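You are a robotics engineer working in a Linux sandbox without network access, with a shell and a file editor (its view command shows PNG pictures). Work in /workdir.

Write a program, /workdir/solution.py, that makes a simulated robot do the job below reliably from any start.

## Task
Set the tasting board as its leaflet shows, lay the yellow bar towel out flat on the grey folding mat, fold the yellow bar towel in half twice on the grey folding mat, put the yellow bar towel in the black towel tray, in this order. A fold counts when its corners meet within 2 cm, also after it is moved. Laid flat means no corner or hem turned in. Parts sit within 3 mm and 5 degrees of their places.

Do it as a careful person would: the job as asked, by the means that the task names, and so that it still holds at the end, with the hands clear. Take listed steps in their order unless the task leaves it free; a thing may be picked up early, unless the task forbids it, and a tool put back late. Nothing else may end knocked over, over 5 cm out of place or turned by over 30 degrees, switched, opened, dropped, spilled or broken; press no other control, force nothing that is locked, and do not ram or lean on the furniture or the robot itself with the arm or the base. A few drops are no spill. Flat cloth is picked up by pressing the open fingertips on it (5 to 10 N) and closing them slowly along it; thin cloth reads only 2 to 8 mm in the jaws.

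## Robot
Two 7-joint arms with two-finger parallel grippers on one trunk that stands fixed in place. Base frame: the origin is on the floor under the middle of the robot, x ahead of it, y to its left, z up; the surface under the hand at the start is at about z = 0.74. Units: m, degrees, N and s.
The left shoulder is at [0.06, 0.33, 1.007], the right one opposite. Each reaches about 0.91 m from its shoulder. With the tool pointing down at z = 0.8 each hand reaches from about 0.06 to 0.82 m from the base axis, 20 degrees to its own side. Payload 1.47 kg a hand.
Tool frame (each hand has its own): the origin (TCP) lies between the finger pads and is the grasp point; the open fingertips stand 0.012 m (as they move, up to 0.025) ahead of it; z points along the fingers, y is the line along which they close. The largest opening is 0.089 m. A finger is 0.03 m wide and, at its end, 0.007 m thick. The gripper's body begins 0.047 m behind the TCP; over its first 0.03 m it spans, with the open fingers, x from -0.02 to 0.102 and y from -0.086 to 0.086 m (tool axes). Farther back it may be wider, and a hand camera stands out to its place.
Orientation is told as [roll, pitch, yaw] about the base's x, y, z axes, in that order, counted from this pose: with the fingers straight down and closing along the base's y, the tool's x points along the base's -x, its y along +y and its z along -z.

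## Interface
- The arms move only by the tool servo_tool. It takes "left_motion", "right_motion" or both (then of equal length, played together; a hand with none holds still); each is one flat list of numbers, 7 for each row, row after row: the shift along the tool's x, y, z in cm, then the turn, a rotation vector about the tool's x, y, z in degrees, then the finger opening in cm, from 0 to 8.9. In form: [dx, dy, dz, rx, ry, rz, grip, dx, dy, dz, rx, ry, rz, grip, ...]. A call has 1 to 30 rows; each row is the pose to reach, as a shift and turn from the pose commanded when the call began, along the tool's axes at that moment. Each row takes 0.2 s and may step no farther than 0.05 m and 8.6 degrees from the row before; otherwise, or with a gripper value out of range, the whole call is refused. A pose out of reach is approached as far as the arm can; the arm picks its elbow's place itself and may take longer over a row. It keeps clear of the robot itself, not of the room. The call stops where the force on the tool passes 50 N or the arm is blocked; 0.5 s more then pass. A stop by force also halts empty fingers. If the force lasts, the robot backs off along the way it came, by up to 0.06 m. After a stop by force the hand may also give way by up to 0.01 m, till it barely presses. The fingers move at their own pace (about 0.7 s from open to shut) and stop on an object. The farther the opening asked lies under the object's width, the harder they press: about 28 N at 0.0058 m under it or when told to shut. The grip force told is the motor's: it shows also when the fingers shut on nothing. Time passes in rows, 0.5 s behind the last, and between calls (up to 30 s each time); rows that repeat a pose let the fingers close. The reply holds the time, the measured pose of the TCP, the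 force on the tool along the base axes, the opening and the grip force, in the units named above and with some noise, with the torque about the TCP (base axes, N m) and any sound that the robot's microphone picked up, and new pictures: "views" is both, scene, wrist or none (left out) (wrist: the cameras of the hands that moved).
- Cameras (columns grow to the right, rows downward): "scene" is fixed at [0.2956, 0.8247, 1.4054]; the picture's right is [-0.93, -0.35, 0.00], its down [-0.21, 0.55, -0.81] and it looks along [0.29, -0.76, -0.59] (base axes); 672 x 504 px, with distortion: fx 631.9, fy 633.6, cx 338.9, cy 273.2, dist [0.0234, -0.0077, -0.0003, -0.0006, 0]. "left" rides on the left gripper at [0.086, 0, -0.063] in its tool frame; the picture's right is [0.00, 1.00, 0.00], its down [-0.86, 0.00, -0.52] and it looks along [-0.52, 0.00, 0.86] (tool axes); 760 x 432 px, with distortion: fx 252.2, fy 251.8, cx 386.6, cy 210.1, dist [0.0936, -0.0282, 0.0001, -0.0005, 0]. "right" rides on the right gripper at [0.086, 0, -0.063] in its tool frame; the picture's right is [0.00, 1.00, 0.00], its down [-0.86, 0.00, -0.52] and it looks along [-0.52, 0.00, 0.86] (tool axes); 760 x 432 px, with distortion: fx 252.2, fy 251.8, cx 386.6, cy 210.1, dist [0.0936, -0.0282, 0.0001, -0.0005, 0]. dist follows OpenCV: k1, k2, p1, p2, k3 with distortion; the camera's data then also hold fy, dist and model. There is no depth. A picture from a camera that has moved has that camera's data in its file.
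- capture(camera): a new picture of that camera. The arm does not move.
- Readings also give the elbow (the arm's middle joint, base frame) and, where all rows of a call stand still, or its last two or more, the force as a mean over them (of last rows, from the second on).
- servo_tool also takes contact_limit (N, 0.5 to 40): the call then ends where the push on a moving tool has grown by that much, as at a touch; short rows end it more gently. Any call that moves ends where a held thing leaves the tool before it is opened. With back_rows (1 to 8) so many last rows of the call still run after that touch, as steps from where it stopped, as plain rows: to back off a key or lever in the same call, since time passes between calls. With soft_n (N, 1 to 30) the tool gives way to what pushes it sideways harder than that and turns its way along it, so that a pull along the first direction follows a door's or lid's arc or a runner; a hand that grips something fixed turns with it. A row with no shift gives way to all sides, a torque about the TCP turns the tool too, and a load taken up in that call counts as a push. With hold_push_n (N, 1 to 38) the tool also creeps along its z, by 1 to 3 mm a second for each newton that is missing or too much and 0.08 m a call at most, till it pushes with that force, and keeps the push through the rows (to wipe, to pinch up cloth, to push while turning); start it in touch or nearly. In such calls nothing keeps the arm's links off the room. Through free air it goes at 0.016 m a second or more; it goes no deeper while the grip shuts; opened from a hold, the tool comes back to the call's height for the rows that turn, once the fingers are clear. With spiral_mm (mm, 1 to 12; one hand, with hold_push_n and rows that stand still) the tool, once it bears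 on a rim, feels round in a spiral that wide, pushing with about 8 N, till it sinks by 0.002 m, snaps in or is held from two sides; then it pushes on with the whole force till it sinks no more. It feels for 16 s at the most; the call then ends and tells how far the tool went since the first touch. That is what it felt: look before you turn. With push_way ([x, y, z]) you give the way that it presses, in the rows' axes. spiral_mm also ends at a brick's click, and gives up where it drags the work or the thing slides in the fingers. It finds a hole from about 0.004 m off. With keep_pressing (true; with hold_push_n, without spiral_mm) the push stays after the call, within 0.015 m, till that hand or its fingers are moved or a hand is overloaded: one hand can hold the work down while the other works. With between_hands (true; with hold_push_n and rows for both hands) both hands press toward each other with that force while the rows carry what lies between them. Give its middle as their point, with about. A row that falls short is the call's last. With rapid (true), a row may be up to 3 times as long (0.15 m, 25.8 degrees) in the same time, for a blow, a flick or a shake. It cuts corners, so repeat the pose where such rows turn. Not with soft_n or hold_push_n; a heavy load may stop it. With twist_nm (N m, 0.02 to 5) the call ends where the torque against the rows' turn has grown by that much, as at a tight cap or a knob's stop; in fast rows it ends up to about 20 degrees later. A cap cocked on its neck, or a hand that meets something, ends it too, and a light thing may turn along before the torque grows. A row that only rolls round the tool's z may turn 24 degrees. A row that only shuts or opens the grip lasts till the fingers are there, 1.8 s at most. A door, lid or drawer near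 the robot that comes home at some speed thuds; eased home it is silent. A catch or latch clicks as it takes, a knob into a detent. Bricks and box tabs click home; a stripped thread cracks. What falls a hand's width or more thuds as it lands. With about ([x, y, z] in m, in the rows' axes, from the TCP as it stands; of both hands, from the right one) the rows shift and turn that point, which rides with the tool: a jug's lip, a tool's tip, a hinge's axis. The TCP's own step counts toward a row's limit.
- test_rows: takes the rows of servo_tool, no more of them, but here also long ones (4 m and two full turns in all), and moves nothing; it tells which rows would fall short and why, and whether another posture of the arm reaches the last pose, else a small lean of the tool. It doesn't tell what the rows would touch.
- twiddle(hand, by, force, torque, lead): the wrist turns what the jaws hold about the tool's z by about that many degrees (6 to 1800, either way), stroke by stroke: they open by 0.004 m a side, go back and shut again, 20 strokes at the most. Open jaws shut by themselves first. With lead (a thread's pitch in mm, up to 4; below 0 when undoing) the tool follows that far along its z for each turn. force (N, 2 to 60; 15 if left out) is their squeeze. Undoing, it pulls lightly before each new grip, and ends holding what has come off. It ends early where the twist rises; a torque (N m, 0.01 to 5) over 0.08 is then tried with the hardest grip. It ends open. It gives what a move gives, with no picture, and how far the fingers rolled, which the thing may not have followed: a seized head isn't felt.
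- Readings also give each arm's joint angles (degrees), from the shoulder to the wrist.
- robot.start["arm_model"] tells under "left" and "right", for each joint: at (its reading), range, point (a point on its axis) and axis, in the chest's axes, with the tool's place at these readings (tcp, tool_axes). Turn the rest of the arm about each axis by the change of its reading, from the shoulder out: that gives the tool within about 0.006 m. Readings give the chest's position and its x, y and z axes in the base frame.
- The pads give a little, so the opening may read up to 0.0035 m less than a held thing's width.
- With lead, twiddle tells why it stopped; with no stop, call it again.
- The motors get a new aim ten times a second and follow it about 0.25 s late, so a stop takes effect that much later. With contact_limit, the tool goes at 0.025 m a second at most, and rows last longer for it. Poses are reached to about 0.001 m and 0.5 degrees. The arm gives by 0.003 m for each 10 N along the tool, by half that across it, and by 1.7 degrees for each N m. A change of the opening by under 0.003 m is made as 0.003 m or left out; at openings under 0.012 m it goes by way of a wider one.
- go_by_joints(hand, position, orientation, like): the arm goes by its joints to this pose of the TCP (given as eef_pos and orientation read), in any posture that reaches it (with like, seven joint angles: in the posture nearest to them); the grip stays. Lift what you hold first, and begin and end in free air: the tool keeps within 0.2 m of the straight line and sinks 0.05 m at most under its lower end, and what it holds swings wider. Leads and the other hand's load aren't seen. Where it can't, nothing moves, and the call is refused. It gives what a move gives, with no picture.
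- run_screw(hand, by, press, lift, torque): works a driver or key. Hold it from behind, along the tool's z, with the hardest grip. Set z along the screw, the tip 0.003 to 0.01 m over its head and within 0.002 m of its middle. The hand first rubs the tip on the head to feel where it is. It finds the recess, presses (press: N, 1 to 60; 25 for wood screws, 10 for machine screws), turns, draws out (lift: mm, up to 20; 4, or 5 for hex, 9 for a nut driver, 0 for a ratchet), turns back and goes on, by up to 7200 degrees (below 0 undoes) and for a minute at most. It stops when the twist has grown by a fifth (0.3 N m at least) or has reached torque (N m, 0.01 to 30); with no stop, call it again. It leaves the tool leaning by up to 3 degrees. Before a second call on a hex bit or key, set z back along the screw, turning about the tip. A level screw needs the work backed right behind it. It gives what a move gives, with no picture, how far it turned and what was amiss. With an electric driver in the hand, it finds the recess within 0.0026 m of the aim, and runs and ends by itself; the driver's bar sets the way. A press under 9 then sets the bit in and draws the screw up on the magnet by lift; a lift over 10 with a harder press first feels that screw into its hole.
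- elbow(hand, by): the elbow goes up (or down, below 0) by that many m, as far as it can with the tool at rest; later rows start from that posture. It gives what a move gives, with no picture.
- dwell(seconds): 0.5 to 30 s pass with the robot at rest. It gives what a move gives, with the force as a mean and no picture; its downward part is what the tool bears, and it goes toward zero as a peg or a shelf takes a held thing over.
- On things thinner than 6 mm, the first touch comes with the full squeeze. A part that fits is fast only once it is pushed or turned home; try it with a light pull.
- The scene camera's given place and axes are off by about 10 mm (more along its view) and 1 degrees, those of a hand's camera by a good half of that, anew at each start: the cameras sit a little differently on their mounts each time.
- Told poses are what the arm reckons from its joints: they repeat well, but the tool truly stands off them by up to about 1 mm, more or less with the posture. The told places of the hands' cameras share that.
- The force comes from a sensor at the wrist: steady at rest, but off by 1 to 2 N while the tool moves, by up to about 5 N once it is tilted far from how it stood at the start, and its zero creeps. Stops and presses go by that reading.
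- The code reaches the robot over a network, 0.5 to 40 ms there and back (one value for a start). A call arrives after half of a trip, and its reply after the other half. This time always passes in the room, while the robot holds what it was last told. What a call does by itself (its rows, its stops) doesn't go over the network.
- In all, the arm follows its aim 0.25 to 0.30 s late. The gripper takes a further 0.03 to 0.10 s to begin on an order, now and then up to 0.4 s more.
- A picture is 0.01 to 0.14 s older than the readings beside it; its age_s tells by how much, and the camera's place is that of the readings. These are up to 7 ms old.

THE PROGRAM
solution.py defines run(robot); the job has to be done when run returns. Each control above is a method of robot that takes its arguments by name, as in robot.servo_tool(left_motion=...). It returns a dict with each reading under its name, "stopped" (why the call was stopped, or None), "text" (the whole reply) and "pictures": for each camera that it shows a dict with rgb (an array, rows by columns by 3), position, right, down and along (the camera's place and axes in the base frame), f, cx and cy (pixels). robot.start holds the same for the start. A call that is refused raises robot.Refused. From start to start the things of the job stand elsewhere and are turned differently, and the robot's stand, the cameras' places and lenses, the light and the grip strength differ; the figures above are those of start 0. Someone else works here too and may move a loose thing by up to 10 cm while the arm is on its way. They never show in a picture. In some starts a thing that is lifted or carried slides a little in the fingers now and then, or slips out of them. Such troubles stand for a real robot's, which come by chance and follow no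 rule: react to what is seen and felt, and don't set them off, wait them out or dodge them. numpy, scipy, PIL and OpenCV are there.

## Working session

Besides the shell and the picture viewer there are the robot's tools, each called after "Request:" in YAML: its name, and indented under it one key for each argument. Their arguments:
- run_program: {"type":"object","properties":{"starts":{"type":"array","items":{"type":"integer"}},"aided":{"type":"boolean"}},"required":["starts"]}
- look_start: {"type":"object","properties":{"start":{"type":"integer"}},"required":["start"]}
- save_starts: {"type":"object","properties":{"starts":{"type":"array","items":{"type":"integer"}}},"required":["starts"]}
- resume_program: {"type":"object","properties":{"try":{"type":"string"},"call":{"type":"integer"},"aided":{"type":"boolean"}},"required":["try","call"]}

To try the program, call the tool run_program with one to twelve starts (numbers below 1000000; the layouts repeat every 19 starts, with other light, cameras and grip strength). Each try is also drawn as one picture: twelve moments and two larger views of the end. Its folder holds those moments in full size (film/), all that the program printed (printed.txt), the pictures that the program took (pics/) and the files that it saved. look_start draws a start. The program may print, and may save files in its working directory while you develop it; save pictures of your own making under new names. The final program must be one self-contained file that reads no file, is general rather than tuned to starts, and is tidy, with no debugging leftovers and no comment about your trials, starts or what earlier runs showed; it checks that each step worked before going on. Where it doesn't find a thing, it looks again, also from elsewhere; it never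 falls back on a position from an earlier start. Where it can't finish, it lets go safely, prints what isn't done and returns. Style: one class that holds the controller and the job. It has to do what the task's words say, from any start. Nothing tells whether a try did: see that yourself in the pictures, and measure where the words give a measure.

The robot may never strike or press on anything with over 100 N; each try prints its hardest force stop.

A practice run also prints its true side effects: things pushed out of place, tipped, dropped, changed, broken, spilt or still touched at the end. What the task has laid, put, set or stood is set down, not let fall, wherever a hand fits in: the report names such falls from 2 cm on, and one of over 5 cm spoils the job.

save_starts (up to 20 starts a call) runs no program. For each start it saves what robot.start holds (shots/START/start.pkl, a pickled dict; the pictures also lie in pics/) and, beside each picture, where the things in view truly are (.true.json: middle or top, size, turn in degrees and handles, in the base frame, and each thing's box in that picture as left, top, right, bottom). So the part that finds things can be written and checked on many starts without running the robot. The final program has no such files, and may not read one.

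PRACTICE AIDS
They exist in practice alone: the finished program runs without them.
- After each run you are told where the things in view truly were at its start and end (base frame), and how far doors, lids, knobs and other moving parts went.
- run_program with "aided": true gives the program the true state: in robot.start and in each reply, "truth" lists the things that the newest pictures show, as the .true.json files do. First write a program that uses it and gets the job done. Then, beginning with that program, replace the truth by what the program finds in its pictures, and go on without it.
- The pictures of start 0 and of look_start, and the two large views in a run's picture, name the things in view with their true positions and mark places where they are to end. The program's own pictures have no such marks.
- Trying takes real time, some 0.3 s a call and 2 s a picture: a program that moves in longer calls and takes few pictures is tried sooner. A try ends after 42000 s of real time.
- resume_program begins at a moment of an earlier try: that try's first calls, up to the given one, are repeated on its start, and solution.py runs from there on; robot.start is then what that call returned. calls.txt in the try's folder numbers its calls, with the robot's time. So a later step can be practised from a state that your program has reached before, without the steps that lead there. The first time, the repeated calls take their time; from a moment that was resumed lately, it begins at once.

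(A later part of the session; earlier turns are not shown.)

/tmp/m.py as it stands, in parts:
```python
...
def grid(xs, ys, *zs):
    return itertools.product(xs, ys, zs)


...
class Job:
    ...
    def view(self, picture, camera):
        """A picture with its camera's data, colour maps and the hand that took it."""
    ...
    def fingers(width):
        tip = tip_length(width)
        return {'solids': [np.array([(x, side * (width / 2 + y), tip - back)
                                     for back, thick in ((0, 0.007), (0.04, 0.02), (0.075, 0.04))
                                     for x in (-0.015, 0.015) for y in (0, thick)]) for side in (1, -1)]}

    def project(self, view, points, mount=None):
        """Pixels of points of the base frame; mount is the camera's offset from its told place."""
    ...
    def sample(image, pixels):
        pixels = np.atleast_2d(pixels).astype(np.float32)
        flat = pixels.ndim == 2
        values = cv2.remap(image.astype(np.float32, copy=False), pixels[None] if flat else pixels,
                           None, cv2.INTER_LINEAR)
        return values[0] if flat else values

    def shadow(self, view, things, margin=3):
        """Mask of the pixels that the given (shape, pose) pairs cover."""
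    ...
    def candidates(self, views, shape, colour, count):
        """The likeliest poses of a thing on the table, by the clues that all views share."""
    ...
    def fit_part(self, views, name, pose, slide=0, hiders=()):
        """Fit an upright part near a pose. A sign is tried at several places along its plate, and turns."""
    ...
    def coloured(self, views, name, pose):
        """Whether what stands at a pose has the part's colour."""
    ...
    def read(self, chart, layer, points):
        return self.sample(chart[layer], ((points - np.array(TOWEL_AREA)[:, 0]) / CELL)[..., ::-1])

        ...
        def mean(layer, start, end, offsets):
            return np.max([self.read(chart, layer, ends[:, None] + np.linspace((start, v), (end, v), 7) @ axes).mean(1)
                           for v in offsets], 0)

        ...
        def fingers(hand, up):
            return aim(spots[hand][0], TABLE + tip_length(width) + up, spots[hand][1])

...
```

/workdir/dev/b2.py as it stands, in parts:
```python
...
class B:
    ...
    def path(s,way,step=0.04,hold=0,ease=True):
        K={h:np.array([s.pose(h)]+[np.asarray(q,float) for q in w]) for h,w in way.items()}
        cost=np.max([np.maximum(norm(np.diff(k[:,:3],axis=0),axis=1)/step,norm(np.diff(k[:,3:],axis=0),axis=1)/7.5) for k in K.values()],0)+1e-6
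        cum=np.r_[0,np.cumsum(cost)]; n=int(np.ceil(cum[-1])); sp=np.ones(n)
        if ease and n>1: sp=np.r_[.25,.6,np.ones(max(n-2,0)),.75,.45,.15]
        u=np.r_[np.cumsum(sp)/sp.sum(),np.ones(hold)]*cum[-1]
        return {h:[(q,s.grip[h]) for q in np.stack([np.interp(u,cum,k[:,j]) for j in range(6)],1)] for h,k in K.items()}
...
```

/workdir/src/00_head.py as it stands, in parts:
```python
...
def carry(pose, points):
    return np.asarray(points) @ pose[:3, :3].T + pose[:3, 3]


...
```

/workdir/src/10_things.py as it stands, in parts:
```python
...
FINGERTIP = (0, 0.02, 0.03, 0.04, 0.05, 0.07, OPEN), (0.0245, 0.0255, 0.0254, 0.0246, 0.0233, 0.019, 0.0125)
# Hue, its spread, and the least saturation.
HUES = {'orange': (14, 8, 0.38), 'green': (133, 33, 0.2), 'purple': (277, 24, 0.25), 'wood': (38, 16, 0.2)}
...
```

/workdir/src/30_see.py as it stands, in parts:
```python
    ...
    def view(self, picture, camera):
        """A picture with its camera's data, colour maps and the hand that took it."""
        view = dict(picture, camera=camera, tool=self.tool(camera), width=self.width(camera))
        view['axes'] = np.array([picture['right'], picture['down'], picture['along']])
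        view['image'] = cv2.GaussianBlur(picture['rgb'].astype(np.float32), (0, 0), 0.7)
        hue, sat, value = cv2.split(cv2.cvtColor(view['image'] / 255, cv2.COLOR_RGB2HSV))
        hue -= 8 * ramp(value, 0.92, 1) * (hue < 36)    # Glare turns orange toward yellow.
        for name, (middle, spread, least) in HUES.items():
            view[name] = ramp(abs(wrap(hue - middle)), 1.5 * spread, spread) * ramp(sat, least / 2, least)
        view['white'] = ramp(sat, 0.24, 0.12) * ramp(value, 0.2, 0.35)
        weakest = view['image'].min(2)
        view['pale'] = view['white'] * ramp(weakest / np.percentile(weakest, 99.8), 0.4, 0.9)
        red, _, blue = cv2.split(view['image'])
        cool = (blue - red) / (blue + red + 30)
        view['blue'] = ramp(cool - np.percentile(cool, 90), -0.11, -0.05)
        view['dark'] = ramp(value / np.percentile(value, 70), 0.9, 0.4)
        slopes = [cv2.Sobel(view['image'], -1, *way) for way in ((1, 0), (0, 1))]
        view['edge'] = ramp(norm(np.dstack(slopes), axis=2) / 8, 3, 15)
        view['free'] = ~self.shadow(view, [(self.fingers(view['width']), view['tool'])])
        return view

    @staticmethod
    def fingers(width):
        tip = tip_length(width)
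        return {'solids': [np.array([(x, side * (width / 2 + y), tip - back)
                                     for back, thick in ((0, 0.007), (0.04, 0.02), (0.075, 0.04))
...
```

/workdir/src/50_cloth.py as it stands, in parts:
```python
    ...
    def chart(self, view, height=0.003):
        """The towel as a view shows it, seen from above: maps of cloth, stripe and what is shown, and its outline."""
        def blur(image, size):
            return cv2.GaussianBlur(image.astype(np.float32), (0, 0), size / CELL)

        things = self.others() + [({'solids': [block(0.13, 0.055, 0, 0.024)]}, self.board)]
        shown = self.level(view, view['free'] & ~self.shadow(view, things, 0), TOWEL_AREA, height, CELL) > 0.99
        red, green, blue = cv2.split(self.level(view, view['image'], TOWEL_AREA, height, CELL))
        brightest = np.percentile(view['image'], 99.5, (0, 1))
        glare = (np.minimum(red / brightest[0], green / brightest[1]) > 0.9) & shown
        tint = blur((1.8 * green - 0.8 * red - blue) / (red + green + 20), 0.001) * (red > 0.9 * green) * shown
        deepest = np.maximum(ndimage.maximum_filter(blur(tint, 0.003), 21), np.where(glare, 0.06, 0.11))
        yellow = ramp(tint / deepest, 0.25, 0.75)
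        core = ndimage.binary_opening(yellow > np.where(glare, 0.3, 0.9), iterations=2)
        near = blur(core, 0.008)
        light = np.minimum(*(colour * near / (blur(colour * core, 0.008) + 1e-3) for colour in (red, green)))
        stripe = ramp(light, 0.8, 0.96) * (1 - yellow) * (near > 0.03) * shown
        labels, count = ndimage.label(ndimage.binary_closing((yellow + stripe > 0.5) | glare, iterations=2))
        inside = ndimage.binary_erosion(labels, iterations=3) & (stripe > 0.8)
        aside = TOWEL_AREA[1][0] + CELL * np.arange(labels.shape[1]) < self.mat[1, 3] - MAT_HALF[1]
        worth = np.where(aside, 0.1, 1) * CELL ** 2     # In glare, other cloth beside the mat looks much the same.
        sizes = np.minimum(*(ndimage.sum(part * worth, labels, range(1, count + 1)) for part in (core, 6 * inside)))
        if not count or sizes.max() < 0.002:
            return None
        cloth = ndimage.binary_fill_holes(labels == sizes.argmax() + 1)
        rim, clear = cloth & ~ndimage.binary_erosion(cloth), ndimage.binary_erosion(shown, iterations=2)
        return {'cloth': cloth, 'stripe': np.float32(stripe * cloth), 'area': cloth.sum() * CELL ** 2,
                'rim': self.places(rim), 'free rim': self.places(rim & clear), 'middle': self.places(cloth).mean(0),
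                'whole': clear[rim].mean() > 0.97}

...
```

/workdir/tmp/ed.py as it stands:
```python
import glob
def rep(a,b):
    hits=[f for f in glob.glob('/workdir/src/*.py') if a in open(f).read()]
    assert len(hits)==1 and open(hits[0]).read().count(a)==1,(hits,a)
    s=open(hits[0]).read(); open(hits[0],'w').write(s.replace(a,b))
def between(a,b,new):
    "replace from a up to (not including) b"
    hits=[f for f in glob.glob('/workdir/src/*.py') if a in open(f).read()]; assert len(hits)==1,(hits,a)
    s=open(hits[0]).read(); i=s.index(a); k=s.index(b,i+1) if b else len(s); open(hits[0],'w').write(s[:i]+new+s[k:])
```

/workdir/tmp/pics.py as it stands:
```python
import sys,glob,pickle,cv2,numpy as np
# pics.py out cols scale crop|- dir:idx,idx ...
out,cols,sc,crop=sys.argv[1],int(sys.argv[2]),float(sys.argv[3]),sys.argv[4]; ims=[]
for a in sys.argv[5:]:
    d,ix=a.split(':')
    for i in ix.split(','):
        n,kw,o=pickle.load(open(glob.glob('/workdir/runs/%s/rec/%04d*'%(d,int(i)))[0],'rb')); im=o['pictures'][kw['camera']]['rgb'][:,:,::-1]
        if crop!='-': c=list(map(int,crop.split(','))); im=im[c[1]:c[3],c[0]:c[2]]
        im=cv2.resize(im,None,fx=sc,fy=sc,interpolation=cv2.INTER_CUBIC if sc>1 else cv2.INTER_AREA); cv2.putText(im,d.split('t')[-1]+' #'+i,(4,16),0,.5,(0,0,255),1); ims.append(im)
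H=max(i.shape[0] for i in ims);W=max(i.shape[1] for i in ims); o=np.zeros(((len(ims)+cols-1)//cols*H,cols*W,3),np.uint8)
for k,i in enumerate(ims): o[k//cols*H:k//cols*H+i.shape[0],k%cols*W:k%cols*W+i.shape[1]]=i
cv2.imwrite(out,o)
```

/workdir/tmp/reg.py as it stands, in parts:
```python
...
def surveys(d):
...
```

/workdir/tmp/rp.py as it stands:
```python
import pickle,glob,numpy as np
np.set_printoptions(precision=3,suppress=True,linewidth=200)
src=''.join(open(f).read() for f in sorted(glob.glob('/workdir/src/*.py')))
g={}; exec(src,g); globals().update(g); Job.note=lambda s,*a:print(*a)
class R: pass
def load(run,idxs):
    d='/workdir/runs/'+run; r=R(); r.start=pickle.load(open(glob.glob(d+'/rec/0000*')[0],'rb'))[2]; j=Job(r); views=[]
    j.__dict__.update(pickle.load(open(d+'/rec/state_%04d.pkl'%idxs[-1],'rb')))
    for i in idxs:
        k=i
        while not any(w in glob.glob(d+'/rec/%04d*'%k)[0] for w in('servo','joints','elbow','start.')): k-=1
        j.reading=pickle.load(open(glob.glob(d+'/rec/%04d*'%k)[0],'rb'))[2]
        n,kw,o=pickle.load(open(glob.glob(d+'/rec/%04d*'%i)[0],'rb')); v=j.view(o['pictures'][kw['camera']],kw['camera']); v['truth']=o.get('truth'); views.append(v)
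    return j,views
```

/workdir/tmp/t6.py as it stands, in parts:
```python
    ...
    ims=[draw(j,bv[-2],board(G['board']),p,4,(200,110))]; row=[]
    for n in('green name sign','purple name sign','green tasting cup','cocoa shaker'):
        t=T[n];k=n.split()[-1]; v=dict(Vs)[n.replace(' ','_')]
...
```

```bash
cd /workdir && sed -n '91,$p' src/30_see.py
```

```text
        start, end = self.project(view, edges).transpose(1, 0, 2)
        middle, along = (start + end) / 2, end - start
        normal = along[:, ::-1] * (1, -1) / (norm(along, axis=1, keepdims=True) + 1e-9)
        shown = (self.sample(free, middle) > 0.99) & (norm(along, axis=1) > 0.5)
        shown &= ((middle > 4) & (middle < vec(*free.shape[::-1]) - 5)).all(1)
        if slide and shown.any():
            shifts = np.array(list(itertools.product(range(-slide, slide + 1), repeat=2)))
            spots = middle[shown] + shifts[:, None]
            step = self.sample(view['image'], spots + normal[shown]) - self.sample(view['image'], spots - normal[shown])
            middle = middle + shifts[np.minimum(norm(step, axis=-1), 40).mean(1).argmax()]
        offsets = np.arange(-reach - 1, reach + 1.01, 0.5)
        profile = self.sample(view['image'], middle[:, None] + normal[:, None] * offsets[:, None])
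        slope = norm(profile[:, 2:] - profile[:, :-2], axis=-1)
        before, here, after, offsets = slope[:, :-2], slope[:, 1:-1], slope[:, 2:], offsets[2:-2]
        peak = (here >= before) & (here >= after)
        best = np.arange(len(here)), (np.minimum(here, 30) * peak * np.exp(-(offsets / reach) ** 2)).argmax(1)
        bend = np.minimum(before[best] - 2 * here[best] + after[best], -1e-3)
        offset = offsets[best[1]] + 0.25 * (before[best] - after[best]) / bend * peak[best]
        weight = ramp(here[best], 3, 12) * peak[best]
        return (middle + normal * offset[:, None])[shown], normal[shown], weight[shown], shown

    def fit(self, views, shape, pose, slack, reaches=(4, 3, 2, 2, 1.5), slide=0, hiders=(), calibrate=False):
        """Move a shape till its edges lie on those in the views.

        slack tells how far it may go along and about its own axes (m, degrees). With calibrate, the
        camera's mount is fitted too. Returns the pose and the share of its edges that were found,
        counted in the direction that has fewest.
        """
        def moved(x):
            step = np.eye(4)
            step[:3, :3], step[:3, 3] = cv2.Rodrigues(np.radians(x[3:6]))[0], x[:3]
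            return pose @ step

        def misfit(x):
            return np.concatenate([((self.project(view, carry(moved(x), points), x[6:]) - found) * normal).sum(1)
                                   for view, points, found, normal, _ in matches])

        camera = views[0]['camera']
        frees = [view['free'] & ~self.shadow(view, hiders) for view in views]
        scale = np.r_[slack, np.full(6, 0.01 * calibrate)]
        loose = np.flatnonzero(scale)
        x = np.r_[np.zeros(6), self.mount[camera]]
        for stage, reach in enumerate(reaches):
            matches = []
            for view, free in zip(views, frees):
                edges = self.outline(view, shape, moved(x))
                *found, shown = self.match(view, carry(moved(x), edges), free, reach, slide * (stage == 0))
                matches.append((view, edges[shown].mean(1), *found))
            weight = np.concatenate([m[-1] for m in matches])
            if weight.sum() < 8:
                return pose, 0.0
            for turn in range(3):
                error = misfit(x)
                trust = weight if slide and stage == turn == 0 else weight / (1 + (3 * error / reach) ** 2)
                slopes = np.stack([(misfit(x + 1e-3 * scale * (np.arange(12) == i)) - error) * 1e3 for i in loose], 1)
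                x[loose] -= scale[loose] * np.linalg.solve(
                    slopes.T * trust @ slopes + np.eye(len(loose)),
                    slopes.T * trust @ error + x[loose] / scale[loose])
            self.mount[camera] = x[6:].copy()
        normals = np.concatenate([m[3] for m in matches])
        found = normals.T * (weight * ramp(abs(misfit(x)), 1.2, 0.6)) @ normals
        return moved(x), float(np.linalg.eigvals(np.linalg.solve(normals.T @ normals + np.eye(2), found)).real.min())

    def level(self, view, image, area, height, cell):
        """An image of a view as it falls on a level plane; rows go along x, columns along y."""
        xs, ys = (np.arange(low, high, cell) for low, high in area)
        grid = np.stack(np.broadcast_arrays(xs[:, None], ys[None], TABLE + height), -1)
        return self.sample(image, self.project(view, grid))

    def candidates(self, views, shape, colour, count):
        """The likeliest poses of a thing on the table, by the clues that all views share."""
        area, cell = shape['area'], shape['cell']
        layers = []
        for clue, _, points in shape['clues']:
            seen, shown = (sum(self.level(view, image(view), area, points[0, 2], cell) for view in views)
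                           for image in (lambda v: v[colour if clue == 'own' else clue] * v['free'],
                                         lambda v: v['free']))
            layers.append(seen / np.maximum(shown, min(3, len(views))))
        scores = []
        for turn in shape['turns']:
            score = 0
            for layer, (_, weight, points) in zip(layers, shape['clues']):
                cells = np.round(carry(frame((0, 0), turn), points)[:, :2] / cell).astype(int)
                half = abs(cells).max()
                kernel = np.zeros((2 * half + 1,) * 2, np.float32)
                np.add.at(kernel, tuple((cells + half).T), weight / len(points))
                score = score + cv2.filter2D(layer, -1, kernel)
            scores.append(score)
        best = np.max(scores, 0)
        peaks = np.argwhere((best == ndimage.maximum_filter(best, 11)) & (best > 0.1))
        peaks = sorted(map(tuple, peaks), key=lambda peak: -best[peak])[:count]
        return [(frame(np.array(area)[:, 0] + cell * vec(*peak),
                       shape['turns'][np.argmax([score[peak] for score in scores])]), best[peak])
                for peak in peaks]


    def search(self, views, name, area):
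        """Find a part in whatever pose it rests: a swarm of poses drifts toward those that suit its clues.

        Returns the pose and the share of its edges that were found.
        """
        def amount(clue, points):
            seen = sum(self.sample(layer, self.project(view, points)) for view, layer in zip(views, layers[clue]))
            return seen[..., 0] / np.maximum(seen[..., 1], 2)

        def rate(axes, feet):
            lowest = (np.vstack(shape['solids']) @ axes[:, 2].T + feet[:, 2]).min(0) - TABLE
            score = sum(weight * amount(clue, feet[:, None] + points @ axes.transpose(0, 2, 1)).mean(1)
                        for clue, weight, points in shape['body'])
            return score - 30 * np.maximum(abs(lowest - 0.01) - 0.011, 0) - 0.3 * (axes[:, 2, 2] < -0.8)

        def swarm(places):
            turns = Rotation.from_quat(self.dice.normal(size=(len(places), 4)))
            for spread in np.geomspace(1, 0.06, 14):
                kept = np.repeat(np.argsort(-rate(turns.as_matrix(), places - turns.apply(middle)))[:150], 8)
                noise = self.dice.normal(0, spread, (len(kept), 6))
                noise[::8] = 0
                places, turns = places[kept] + 0.008 * noise[:, :3], turns[kept] * Rotation.from_rotvec(0.4 * noise[:, 3:])
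            return places[0], turns[0]

        def settle(place, turn, slide=0):
            pose = np.eye(4)
            pose[:3, :3], pose[:3, 3] = turn.as_matrix(), place - turn.apply(middle)
            for slide in sorted({slide, 0}, reverse=True):
                pose, share = self.fit(views, {**shape, 'lines': []}, pose, slack, slide=slide, hiders=self.others(name))
            return rate(pose[None, :3, :3], pose[None, :3, 3])[0] * share, pose, share

        shape, colour, _ = PARTS[name]
        middle, slack = vec(0, 0, shape['height'] / 2), (0.003, 0.003, 0.003, 5, 5, 5 * (shape is SIGN))
        frees = [view['free'] & ~self.shadow(view, self.others(name), 0) for view in views]
        layers = {clue: [np.dstack([view[colour if clue == 'own' else clue] * free, free]) for view, free in zip(views, frees)]
                  for clue, _, _ in shape['body']}
        main = shape['body'][0][0]
        places = self.dice.uniform(*np.array([*area, (TABLE + 0.004, TABLE + 0.05)]).T, (300, 300, 3))
        around = np.mean([amount(main, places + (*0.04 * unit(way), 0)) for way in range(0, 360, 90)], 0)
        places = places.reshape(-1, 3)[np.argsort((around - amount(main, places)).ravel())[:400]]
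        found = []
        for _ in range(8):
            near = places[norm(places - places[0], axis=1) < 0.04]
            found.append(settle(*swarm(near[self.dice.integers(len(near), size=3000)])))
            places = places[np.argsort(norm(places - places[0], axis=1) < 0.015, kind='stable')]
        # The clues hardly tell which way a squat part lies; its edges do.
        xy = carry(max(found, key=lambda entry: entry[0])[1], middle)[:2]
        found += [settle(vec(*xy, TABLE + shape['width'] / 2), Rotation.from_euler('xz', (90, way), degrees=True), 7)
                  for way in range(0, 360, 24)]
        return max(found, key=lambda entry: entry[0])[1:]

    def find_flat(self, views, shape, least):
        """The pose of the mat or the tray, or None if less than that share of its edges shows."""
        for pose, _ in self.candidates(views, shape, None, 3):
            pose, share = self.fit(views, shape, pose, (0.01, 0.01, 0, 0, 0, 3), hiders=self.others())
            if share > least:
                return pose
        return None

    def calibrate(self, views, shape, pose, slack):
        """Fit a camera's mount along with a shape, from several beginnings. Returns the pose and its share."""
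        camera, fits = views[0]['camera'], []
        for first in (12, 5):
            self.mount[camera], moved = np.zeros(6), pose
            for slide in (first, 6, 3):
                moved, share = self.fit(views, shape, moved, slack, slide=slide, hiders=self.others(), calibrate=True)
                fits.append((moved, share, self.mount[camera]))
        pose, share, self.mount[camera] = max(fits, key=lambda fit: fit[1])
        self.note('calibrate', share, self.mount[camera] * 1000)
        return pose, share
```

```bash
cd /workdir && sed -n '1,/def hide\|def grasps\|def pick/p' src/40_board.py | head -135; grep '^#' runs/148_start468/log.txt | cut -d' ' -f1 | tr '\n' ' '; python tmp/pics.py tmp/a.png 2 1 - 148_start468:5,7,9,11
```

```text
    # ------------------------------------------------------------------ the tasting board

    def seat(self, name):
        return self.board @ frame(PARTS[name][2], z=PARTS[name][0]['floor'])

    def seated(self, name):
        """Whether the part was last seen standing in its place."""
        if not self.stands(name):
            return False
        offset = np.linalg.inv(self.seat(name)) @ self.parts[name]
        square = PARTS[name][0] is not SIGN or abs(wrap(heading(offset[:2, 0]), 180)) < 4
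        return square and norm(offset[:3, 3]) < 0.0028

    def stands(self, name):
        """Whether the part was last seen standing on the table or on the floor of its seat."""
        return name in self.parts and self.parts[name][2, 2] > 1 - 1e-9

    def others(self, name=None):
        """Shapes and poses of all parts but the named one."""
        things = [(PARTS[other][0], pose) for other, pose in self.parts.items() if other != name]
        if self.held and self.held[0] != name:
            things.append((PARTS[self.held[0]][0], self.tool(LEFT) @ self.held[1]))
        return things

    def fit_part(self, views, name, pose, slide=0, hiders=()):
        """Fit an upright part near a pose. A sign is tried at several places along its plate, and turns."""
        shape = PARTS[name][0]
        slack = 0.005, 0.005, 0, 0, 0, 8 * (shape is SIGN)
        best = self.fit(views, shape, pose, slack, slide=slide, hiders=hiders)
        for along, turn in ((0.004, 0), (-0.004, 0), (0, 9), (0, -9), (0.008, 0), (-0.008, 0)):
            if shape is SIGN and best[1] < 0.8:
                other = self.fit(views, shape, pose @ frame((along, 0), turn, 0), slack, slide=slide, hiders=hiders)
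                best = max(best, other, key=lambda fit: fit[1])
        return best

    def fit_board(self, views, slide=0):
        """Bring the board's pose up to date; False if it isn't where it was."""
        pose, share = self.fit(views, BOARD, self.board, (0.01, 0.01, 0, 0, 0, 3), slide=slide, hiders=self.others())
        if share > 0.6:
            self.board = pose
        return share > 0.6

    def look_around(self, xy, yaws):
        """Close views of a place from several sides."""
        views = []
        for yaw in yaws:
            self.travel({LEFT: aim(xy + 0.03 * unit(yaw), 0.92, yaw, -8 * unit(yaw))}, grip=OPEN)
            views.append(self.look(LEFT))
        return views

    def find_board(self, views):
        """Find the board. The first time, it also serves to calibrate the left hand's camera."""
        slack, fits, mount = (0.02, 0.02, 0, 0, 0, 5), [], self.mount[LEFT]
        poses = [pose for pose, _ in self.candidates(views, BOARD, None, 4)] + [self.board] * (self.board is not None)
        for pose, flip in itertools.product(poses, (0, 180)):
            fits.append(self.fit(views, BOARD, pose @ frame((0, 0), flip, 0), slack, slide=10, calibrate=self.board is None))
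            self.mount[LEFT] = mount
        pose, share = max(fits, key=lambda fit: fit[1], default=(None, 0))
        if share > 0.3 and self.board is None:
            pose, share = self.calibrate(views + self.look_around(pose[:2, 3], (270, 180, 90)), BOARD, pose, slack)
        if share < (0.65 if self.board is None else 0.42):
            return False
        self.board = pose
        return True

    def find_part(self, views, name):
        shape, colour, _ = PARTS[name]
        if self.coloured(views, name, self.seat(name)):
            pose, share = self.fit_part(views, name, self.seat(name))
            if share > 0.48:
                return pose
        for pose, score in self.candidates(views, shape, colour, 4):
            pose, share = self.fit_part(views, name, pose)
            if share > 0.42 and share * score > 0.22 and self.coloured(views, name, pose):
                return pose
        return None

    def coloured(self, views, name, pose):
        """Whether what stands at a pose has the part's colour."""
        shape, colour, _ = PARTS[name]
        points = carry(pose, np.vstack([clue[2] for clue in shape['clues'][:2]]))

        def amount(kind):
            return sum(self.sample(view[kind] * view['free'], self.project(view, points)).sum() for view in views)
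        rivals = max(amount(other) for other in COLUMNS if other != colour)
        return amount(colour) > max(0.4 * rivals, 0.05 * amount('free'))

    def survey(self, wanted):
        """Find the board and the parts from above; look from other places too while a wanted one is missing."""
        views = []
        for shift, height in (((0, 0), 1.06), ((0.08, -0.1), 1.04), ((-0.04, 0.05), 1.02), ((0.15, 0), 1.08)):
            views = views[-2:]
            for *xy, yaw in ((0.38, 0.19, 90), (0.45, 0.12, 180), (0.45, 0.38, 180), (0.38, 0.40, 270)):
                self.travel({LEFT: aim(vec(*xy) + shift, height, yaw)}, grip=None if self.held else OPEN)
                views.append(self.look(LEFT))
            if not self.find_board(views):
                continue
            found = {name: self.find_part(views, name) for name in PARTS if not (self.held and self.held[0] == name)}
            self.parts = {name: pose for name, pose in found.items() if pose is not None}
            for name in [name for name in found if name not in self.parts]:
                pose, share = self.search(views, name, PARTS_AREA)
                self.note('search', name, share, pose[:3, 3], pose[:3, 2])
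                if share > 0.42:
                    self.parts[name] = pose
            if self.mat is None:
                self.mat = self.find_flat(views, MAT, 0.55)
            if self.mat is not None and all(name in self.parts for name in wanted):
                return views
        missing = [name for name in wanted if name not in self.parts] + ['board or the mat']
        raise RuntimeError(f'cannot find the {missing[0]}')

    def grips(self, name):
        """The ways to take a part as it stands or lies: tool pose in the part's frame, width, and a bonus."""
        shape, down = PARTS[name][0], -self.parts[name][2, :3]
        if down[2] < -0.8:
            height = shape['hold'] + tip_length(shape['width'])
            return [(matrix(aim((0, 0), height, turn)), shape['width'], 0)
                    for turn in range(0, 360, 180 if shape is SIGN else 10)]
        grips = []
        for (height, width), side, lean in itertools.product(shape['waists'], (1, -1), (0, -25)):
            y = side * np.cross(down, (0, 0, 1))
            if shape is SIGN:
                y, width = (vec(side, 0, 0), width) if abs(down[0]) < 0.7 else (vec(0, side, 0), shape['width'])
            y /= norm(y)
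            z = np.cross(np.cross(y, down), y)
            z /= norm(z)
            grip = np.eye(4)
            grip[:3, :3] = np.c_[np.cross(y, z), y, z] @ Rotation.from_euler('y', lean, degrees=True).as_matrix()
            depth = shape['depth'] + 0.015 * np.sin(np.radians(lean))
            grip[:3, 3] = (0, 0, height) + depth * z - tip_length(width) * grip[:3, 2]
            best = height == shape['waists'][0][0] and grip[2, 0] > 0
            if best or not lean:
                grips.append((grip, width, 0.002 * best - lean * 2e-4))
        return grips

#5 #7 #9 #11 #13 #15 #17 #19 #21 #23 #25 #28 #30 #32 #34 #36 #38 #40 #42 
```

View /workdir/tmp/a.png

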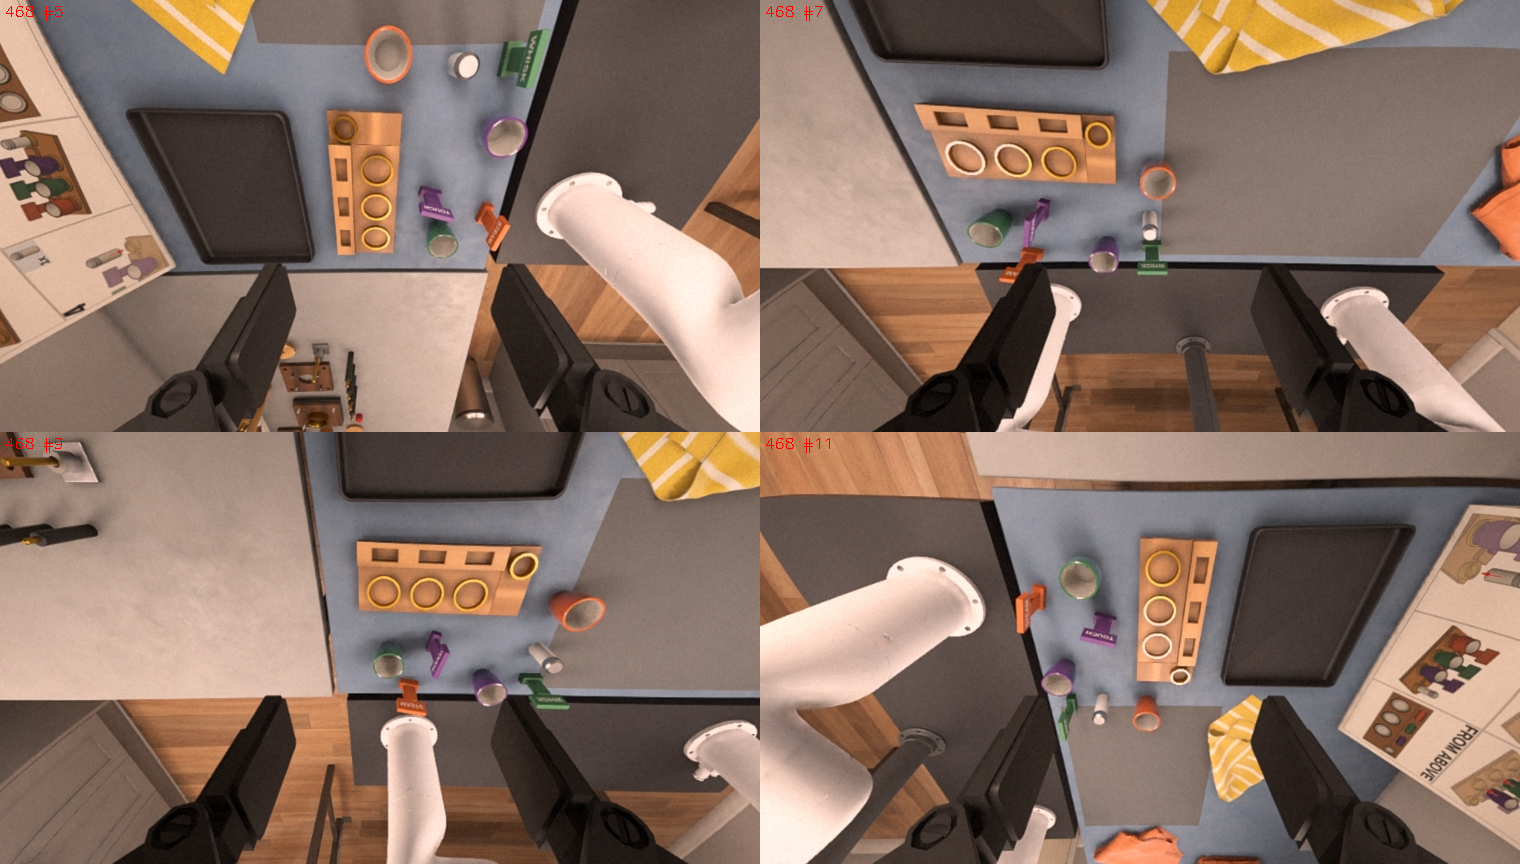

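```bash
cd /workdir && cat > tmp/g2.py <<'E'
exec(open('tmp/rp.py').read())
j,views=load('148_start468',[5,7,9,11,19]); views=views[:4]
for name in PARTS:
    shape,colour,_=PARTS[name]; print(name)
    for pose,score in j.candidates(views,shape,colour,2):
        p,share=j.fit_part(views,name,pose); pts=carry(p,np.vstack([c[2] for c in shape['clues'][:2]]))
        am={k:round(float(sum(j.sample(v[k]*v['free'],j.project(v,pts)).sum() for v in views))) for k in ('orange','green','purple','white','free')}
        print('  ',p[:2,3],'score %.2f share %.2f'%(score,share),j.coloured(views,name,p),am)
v=views[3]; im=v['image']
for n,(x,y) in dict(arm=(150,200),mat=(350,340),table=(450,75),inside=(320,150),finger=(240,300)).items(): print(n,im[y,x].round())
cv2.imwrite('tmp/a.png',np.vstack([np.hstack([np.dstack([v['purple'],v['green'],v['orange']]),np.dstack([v['white']]*3)]) for v in views[2:]])*255)
E
python tmp/g2.py; ls shots | wc -l; ls shots | tr '\n' ' '; cat tmp/reg.py | head -30
```

```text
orange sign
   [0.211 0.339] score 0.72 share 0.90 True {'orange': 54, 'green': 0, 'purple': 0, 'white': 0, 'free': 54}
   [0.38  0.129] score 0.57 share 0.28 True {'orange': 43, 'green': 0, 'purple': 0, 'white': 14, 'free': 72}
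green sign
   [0.229 0.112] score 0.63 share 0.91 True {'orange': 0, 'green': 41, 'purple': 0, 'white': 8, 'free': 67}
   [0.235 0.141] score 0.35 share 0.28 True {'orange': 1, 'green': 27, 'purple': 0, 'white': 19, 'free': 53}
purple sign
   [0.309 0.3  ] score 0.37 share 0.91 True {'orange': 0, 'green': 0, 'purple': 6, 'white': 1, 'free': 72}
   [0.242 0.203] score 0.24 share 0.25 False {'orange': 9, 'green': 0, 'purple': 2, 'white': 10, 'free': 66}
orange cup
   [0.379 0.106] score 0.74 share 0.72 True {'orange': 210, 'green': 0, 'purple': 0, 'white': 0, 'free': 264}
   [0.365 0.192] score 0.44 share 0.12 True {'orange': 70, 'green': 0, 'purple': 0, 'white': 156, 'free': 264}
green cup
   [0.239 0.146] score 0.36 share 0.19 True {'orange': 4, 'green': 56, 'purple': 4, 'white': 160, 'free': 244}
   [0.336 0.38 ] score 0.35 share 0.11 True {'orange': 0, 'green': 18, 'purple': 0, 'white': 234, 'free': 264}
purple cup
   [0.29  0.202] score 0.36 share 0.04 True {'orange': 0, 'green': 0, 'purple': 14, 'white': 249, 'free': 264}
   [0.276 0.261] score 0.35 share 0.10 False {'orange': 0, 'green': 0, 'purple': 9, 'white': 242, 'free': 264}
shaker
   [0.291 0.116] score 0.73 share 0.84 True {'orange': 17, 'green': 0, 'purple': 0, 'white': 126, 'free': 264}
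   [0.344 0.292] score 0.63 share 0.16 True {'orange': 0, 'green': 0, 'purple': 0, 'white': 253, 'free': 264}
arm [203. 173. 161.]
mat [150. 130. 120.]
table [126. 128. 134.]
inside [120. 100.  87.]
finger [52. 42. 36.]
19
0 1 10 11 12 13 14 15 16 17 18 2 3 4 5 6 7 8 9 "offline check of the surveys in recorded runs"
from ch import *
import os,re
def surveys(d):
    caps=sorted(int(os.path.basename(f)[:4]) for f in glob.glob('/workdir/runs/%s/rec/*_capture.pkl'%d))
    rows=[]
    for i in caps:
        n,kw,o=pickle.load(open(glob.glob('/workdir/runs/%s/rec/%04d*'%(d,i))[0],'rb'))
        p=o['pictures'][kw['camera']]; rows.append((i,kw['camera'],p['position'],o.get('truth') or []))
    out=[];k=0
    while k<len(rows)-3:
        if all(r[1]=='left' and 1.1<r[2][2]<1.135 for r in rows[k:k+4]) and abs(rows[k][2][1]-.104)<.02: out.append(rows[k:k+4]); k+=4
        else: k+=1
    return out,caps
for d in sys.argv[1:]:
    S,caps=surveys(d)
    for s in S[:3]:
        ix=[r[0] for r in s]; truth={t['name']:t for r in s for t in r[3]}
        later=[c for c in caps if c>ix[-1]+7] or [ix[-1]]
        j=load(d,later[0])[0] if ix[0]<12 else load(d,ix[-1])[0]; views=[load(d,i)[1] for i in ix]
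        if ix[0]<12: j.parts={}
        j.held=None; res=[]
        for name,(shape,colour,_) in PARTS.items():
            p=j.find_part(views,name)
            if p is None: res.append('%s:NONE'%name); continue
            t=min((t for t in truth.values() if t.get('centre') or t.get('top')),key=lambda t:norm(np.array((t.get('centre') or t.get('top'))[:2])-p[:2,3]),default=None)
            e=norm(np.array((t.get('centre') or t.get('top'))[:2])-p[:2,3])*1000 if t else -1
            pts=carry(p,np.vstack([c[2] for c in shape['clues'][:2]])); am=lambda k:sum(j.sample(v[k]*v['free'],j.project(v,pts)).sum() for v in views)
            sc=max([s for q,s in j.candidates(views,shape,colour,4) if norm(q[:2,3]-p[:2,3])<.012]+[0])
            res.append('%s e%.0f s%.0f c%.0f q%.0f'%(name[0]+name.split()[-1][0],e,100*j.fit_part(views,name,p)[1],100*am(colour)/am('free'),100*sc))[ WARN:0@3.636] global loadsave.cpp:1063 imwrite_ Unsupported depth image for selected encoder is fallbacked to CV_8U.
```

```bash
cd /workdir && cat > tmp/g3.py <<'E'
import re,os,json
exec(open('tmp/rp.py').read())
rows=[];seen=set();S=[]
for d in sorted(glob.glob('runs/[01]*'),reverse=True):
    n=d.split('start')[1]
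    if n in seen or not os.path.exists(d+'/log.txt'): continue
    L=open(d+'/log.txt').read()
    if 'calibrate' not in L: continue
    ix=[int(x) for x in re.findall(r'#(\d+) look left',L.split('calibrate')[0])]; nxt=re.findall(r'#(\d+) look',L.split('calibrate')[1])
    if len(ix)!=7 or not nxt or not os.path.exists(d+'/rec/state_%04d.pkl'%int(nxt[0])): continue
    seen.add(n); S.append((d[5:],ix[:4]+[int(nxt[0])]))
    j,views=load(*S[-1]); T={t['name']:t for v in views[:4] for t in v['truth'] or []}
    if 'grey folding mat' not in T: S.pop(); continue
    m=np.array(T['grey folding mat']['top']); v=views[1]
    mat=np.median(j.sample(v['image'],j.project(v,m+np.array(list(grid(np.linspace(-.1,.1,9),np.linspace(-.1,.1,9),0))))),0)
    fs=[np.median(v['image'][ndimage.binary_erosion(~v['free'],iterations=10)],0) for v in views[:4]]; f=np.mean([x/x[1] for x in fs],0); sd=np.std([x/x[1] for x in fs],0)
    rows.append((int(n),mat[1],mat[0]/mat[1],mat[2]/mat[1],fs[1][1],f[0],f[2],sd[0],sd[2]))
json.dump(S,open('tmp/surveys.json','w'))
r=np.array(rows); r=r[np.argsort(r[:,2]/r[:,3])]; print(len(r)); print(r[:6]); print(r[-8:]); print(r.mean(0)); print(r.std(0)); print(np.std(r[:,2]/r[:,5]),np.std(r[:,3]/r[:,6]))
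E
python tmp/g3.py
```

```text
102
[[402.    183.481   0.865   1.078  44.087   0.879   1.064   0.004   0.003]
 [441.    180.086   0.913   1.094  50.279   0.946   1.079   0.009   0.01 ]
 [340.    143.365   0.907   1.065  38.341   0.938   1.051   0.008   0.007]
 [395.    164.07    0.918   1.076  41.477   0.949   1.061   0.007   0.008]
 [462.    159.455   0.908   1.054  43.687   0.935   1.041   0.004   0.009]
 [455.    148.112   0.937   1.07   38.48    0.973   1.055   0.005   0.008]]
[[457.    177.987   1.019   0.934  43.924   1.076   0.89    0.009   0.006]
 [424.    152.335   1.036   0.942  42.699   1.098   0.898   0.008   0.008]
 [465.    169.312   1.055   0.954  46.926   1.123   0.911   0.015   0.014]
 [337.    177.915   1.042   0.939  45.152   1.11    0.909   0.021   0.006]
 [419.    161.863   1.057   0.947  40.669   1.12    0.912   0.013   0.012]
 [452.    177.948   1.044   0.928  47.757   1.119   0.879   0.014   0.011]
 [463.    142.751   1.073   0.944  35.285   1.149   0.897   0.019   0.016]
 [468.    120.093   1.152   0.919  28.281   1.268   0.865   0.035   0.02 ]]
[407.912 158.951   0.981   0.997  42.243   1.031   0.966   0.012   0.01 ]
[46.763 18.22   0.04   0.038  6.373  0.052  0.046  0.005  0.004]
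0.009703538998941897 0.011150537144637662
```

```bash
cd /workdir && rm -rf src_bak_148; cp -r src src_bak_148; cd tmp && python - <<'E'
from ed import *
between("        view['image'] = cv2.GaussianBlur","        hue -= 8",'''        view['free'] = ~self.shadow(view, [(self.fingers(view['width']), view['tool'])])
        image = cv2.GaussianBlur(picture['rgb'].astype(np.float32), (0, 0), 0.7)
        cast = (np.median(image[ndimage.binary_erosion(~view['free'], iterations=10)], 0) + 1) / FINGER_COLOUR
        view['image'] = image / np.float32(cast / cast.mean()) ** 0.8
        hue, sat, _ = cv2.split(cv2.cvtColor(view['image'] / 255, cv2.COLOR_RGB2HSV))
        value = image.max(2) / 255
''')
rep('''3, 15)
        view['free'] = ~self.shadow(view, [(self.fingers(view['width']), view['tool'])])
''','''3, 15)
''')
rep('''"""A picture with its camera's data, colour maps and the hand that took it."""''','''"""A picture with its camera's data and colour maps. The grey fingers in it tell its colour cast."""''')
rep("# Hue, its spread,","FINGER_COLOUR = 1.03, 1, 0.965\n# Hue, its spread,")
rep("(red > 0.9 * green)","(red > 0.8 * green)")
E
cd ..; cat > tmp/reg3.py <<'E'
import json,sys
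exec(open('tmp/rp.py').read())
old={}; exec(''.join(open(f).read() for f in sorted(glob.glob('/workdir/src_bak_148/*.py'))),old); new=Job.view
out=[]
for run,ix in json.load(open('tmp/surveys.json'))[int(sys.argv[1])::2]:
    row=[]
    for vf in (old['Job'].view,new):
        Job.view=vf; j,views=load(run,ix); views=views[:4]; T={t['name']:t for v in views for t in v['truth']}; r=[]
        for name,(shape,colour,_) in PARTS.items():
            t=T['cocoa shaker' if name=='shaker' else name.replace(' sign',' name sign').replace(' cup',' tasting cup')]['centre']
            c=j.candidates(views,shape,colour,4); good=[s for p,s in c if norm(p[:2,3]-t[:2])<.012]; r.append(max(good+[0]))
        for shape,t in ((BOARD,T['tasting board']['centre']),(MAT,T['grey folding mat']['top'])):
            r.append(max([s for p,s in j.candidates(views,shape,None,3) if norm(p[:2,3]-t[:2])<.02]+[0]))
        row.append(r)
    out.append((int(run.split('start')[1]),row))
json.dump([(n,np.array(r,float).tolist()) for n,r in out],open('tmp/reg3_%s.json'%sys.argv[1],'w'))
E
(timeout 570 python tmp/reg3.py 0 & timeout 570 python tmp/reg3.py 1; wait); python - <<'E'
import json,numpy as np
np.set_printoptions(precision=2,suppress=True,linewidth=200)
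o=json.load(open('/workdir/tmp/reg3_0.json'))+json.load(open('/workdir/tmp/reg3_1.json')); n=np.array([x[0] for x in o]); a=np.array([x[1] for x in o])
for k in (0,1): print('mean',a[:,k].mean(0)); print(np.sort(a[:,k],0)[:3]); print(n[np.argsort(a[:,k],0)[:3]])
E
```

```text
mean [0.73 0.76 0.76 0.8  0.83 0.73 1.03 0.97 0.52]
[[0.51 0.63 0.37 0.48 0.   0.   0.73 0.81 0.27]
 [0.54 0.68 0.66 0.5  0.5  0.39 0.86 0.86 0.36]
 [0.59 0.69 0.68 0.52 0.55 0.43 0.88 0.89 0.36]]
[[402 468 468 457 468 468 468 452 380]
 [452 304 309 402 463 402 337 402 441]
 [441 388 402 454 465 465 413 457 437]]
mean [0.75 0.76 0.77 0.84 0.87 0.79 1.04 0.97 0.52]
[[0.5  0.69 0.68 0.64 0.76 0.68 0.87 0.81 0.28]
 [0.6  0.7  0.72 0.64 0.78 0.68 0.88 0.82 0.36]
 [0.64 0.71 0.72 0.65 0.78 0.68 0.88 0.82 0.37]]
[[452 304 444 393 400 443 413 457 380]
 [326 326 417 457 465 465 337 452 437]
 [384 388 436 452 455 402 432 423 441]]
```

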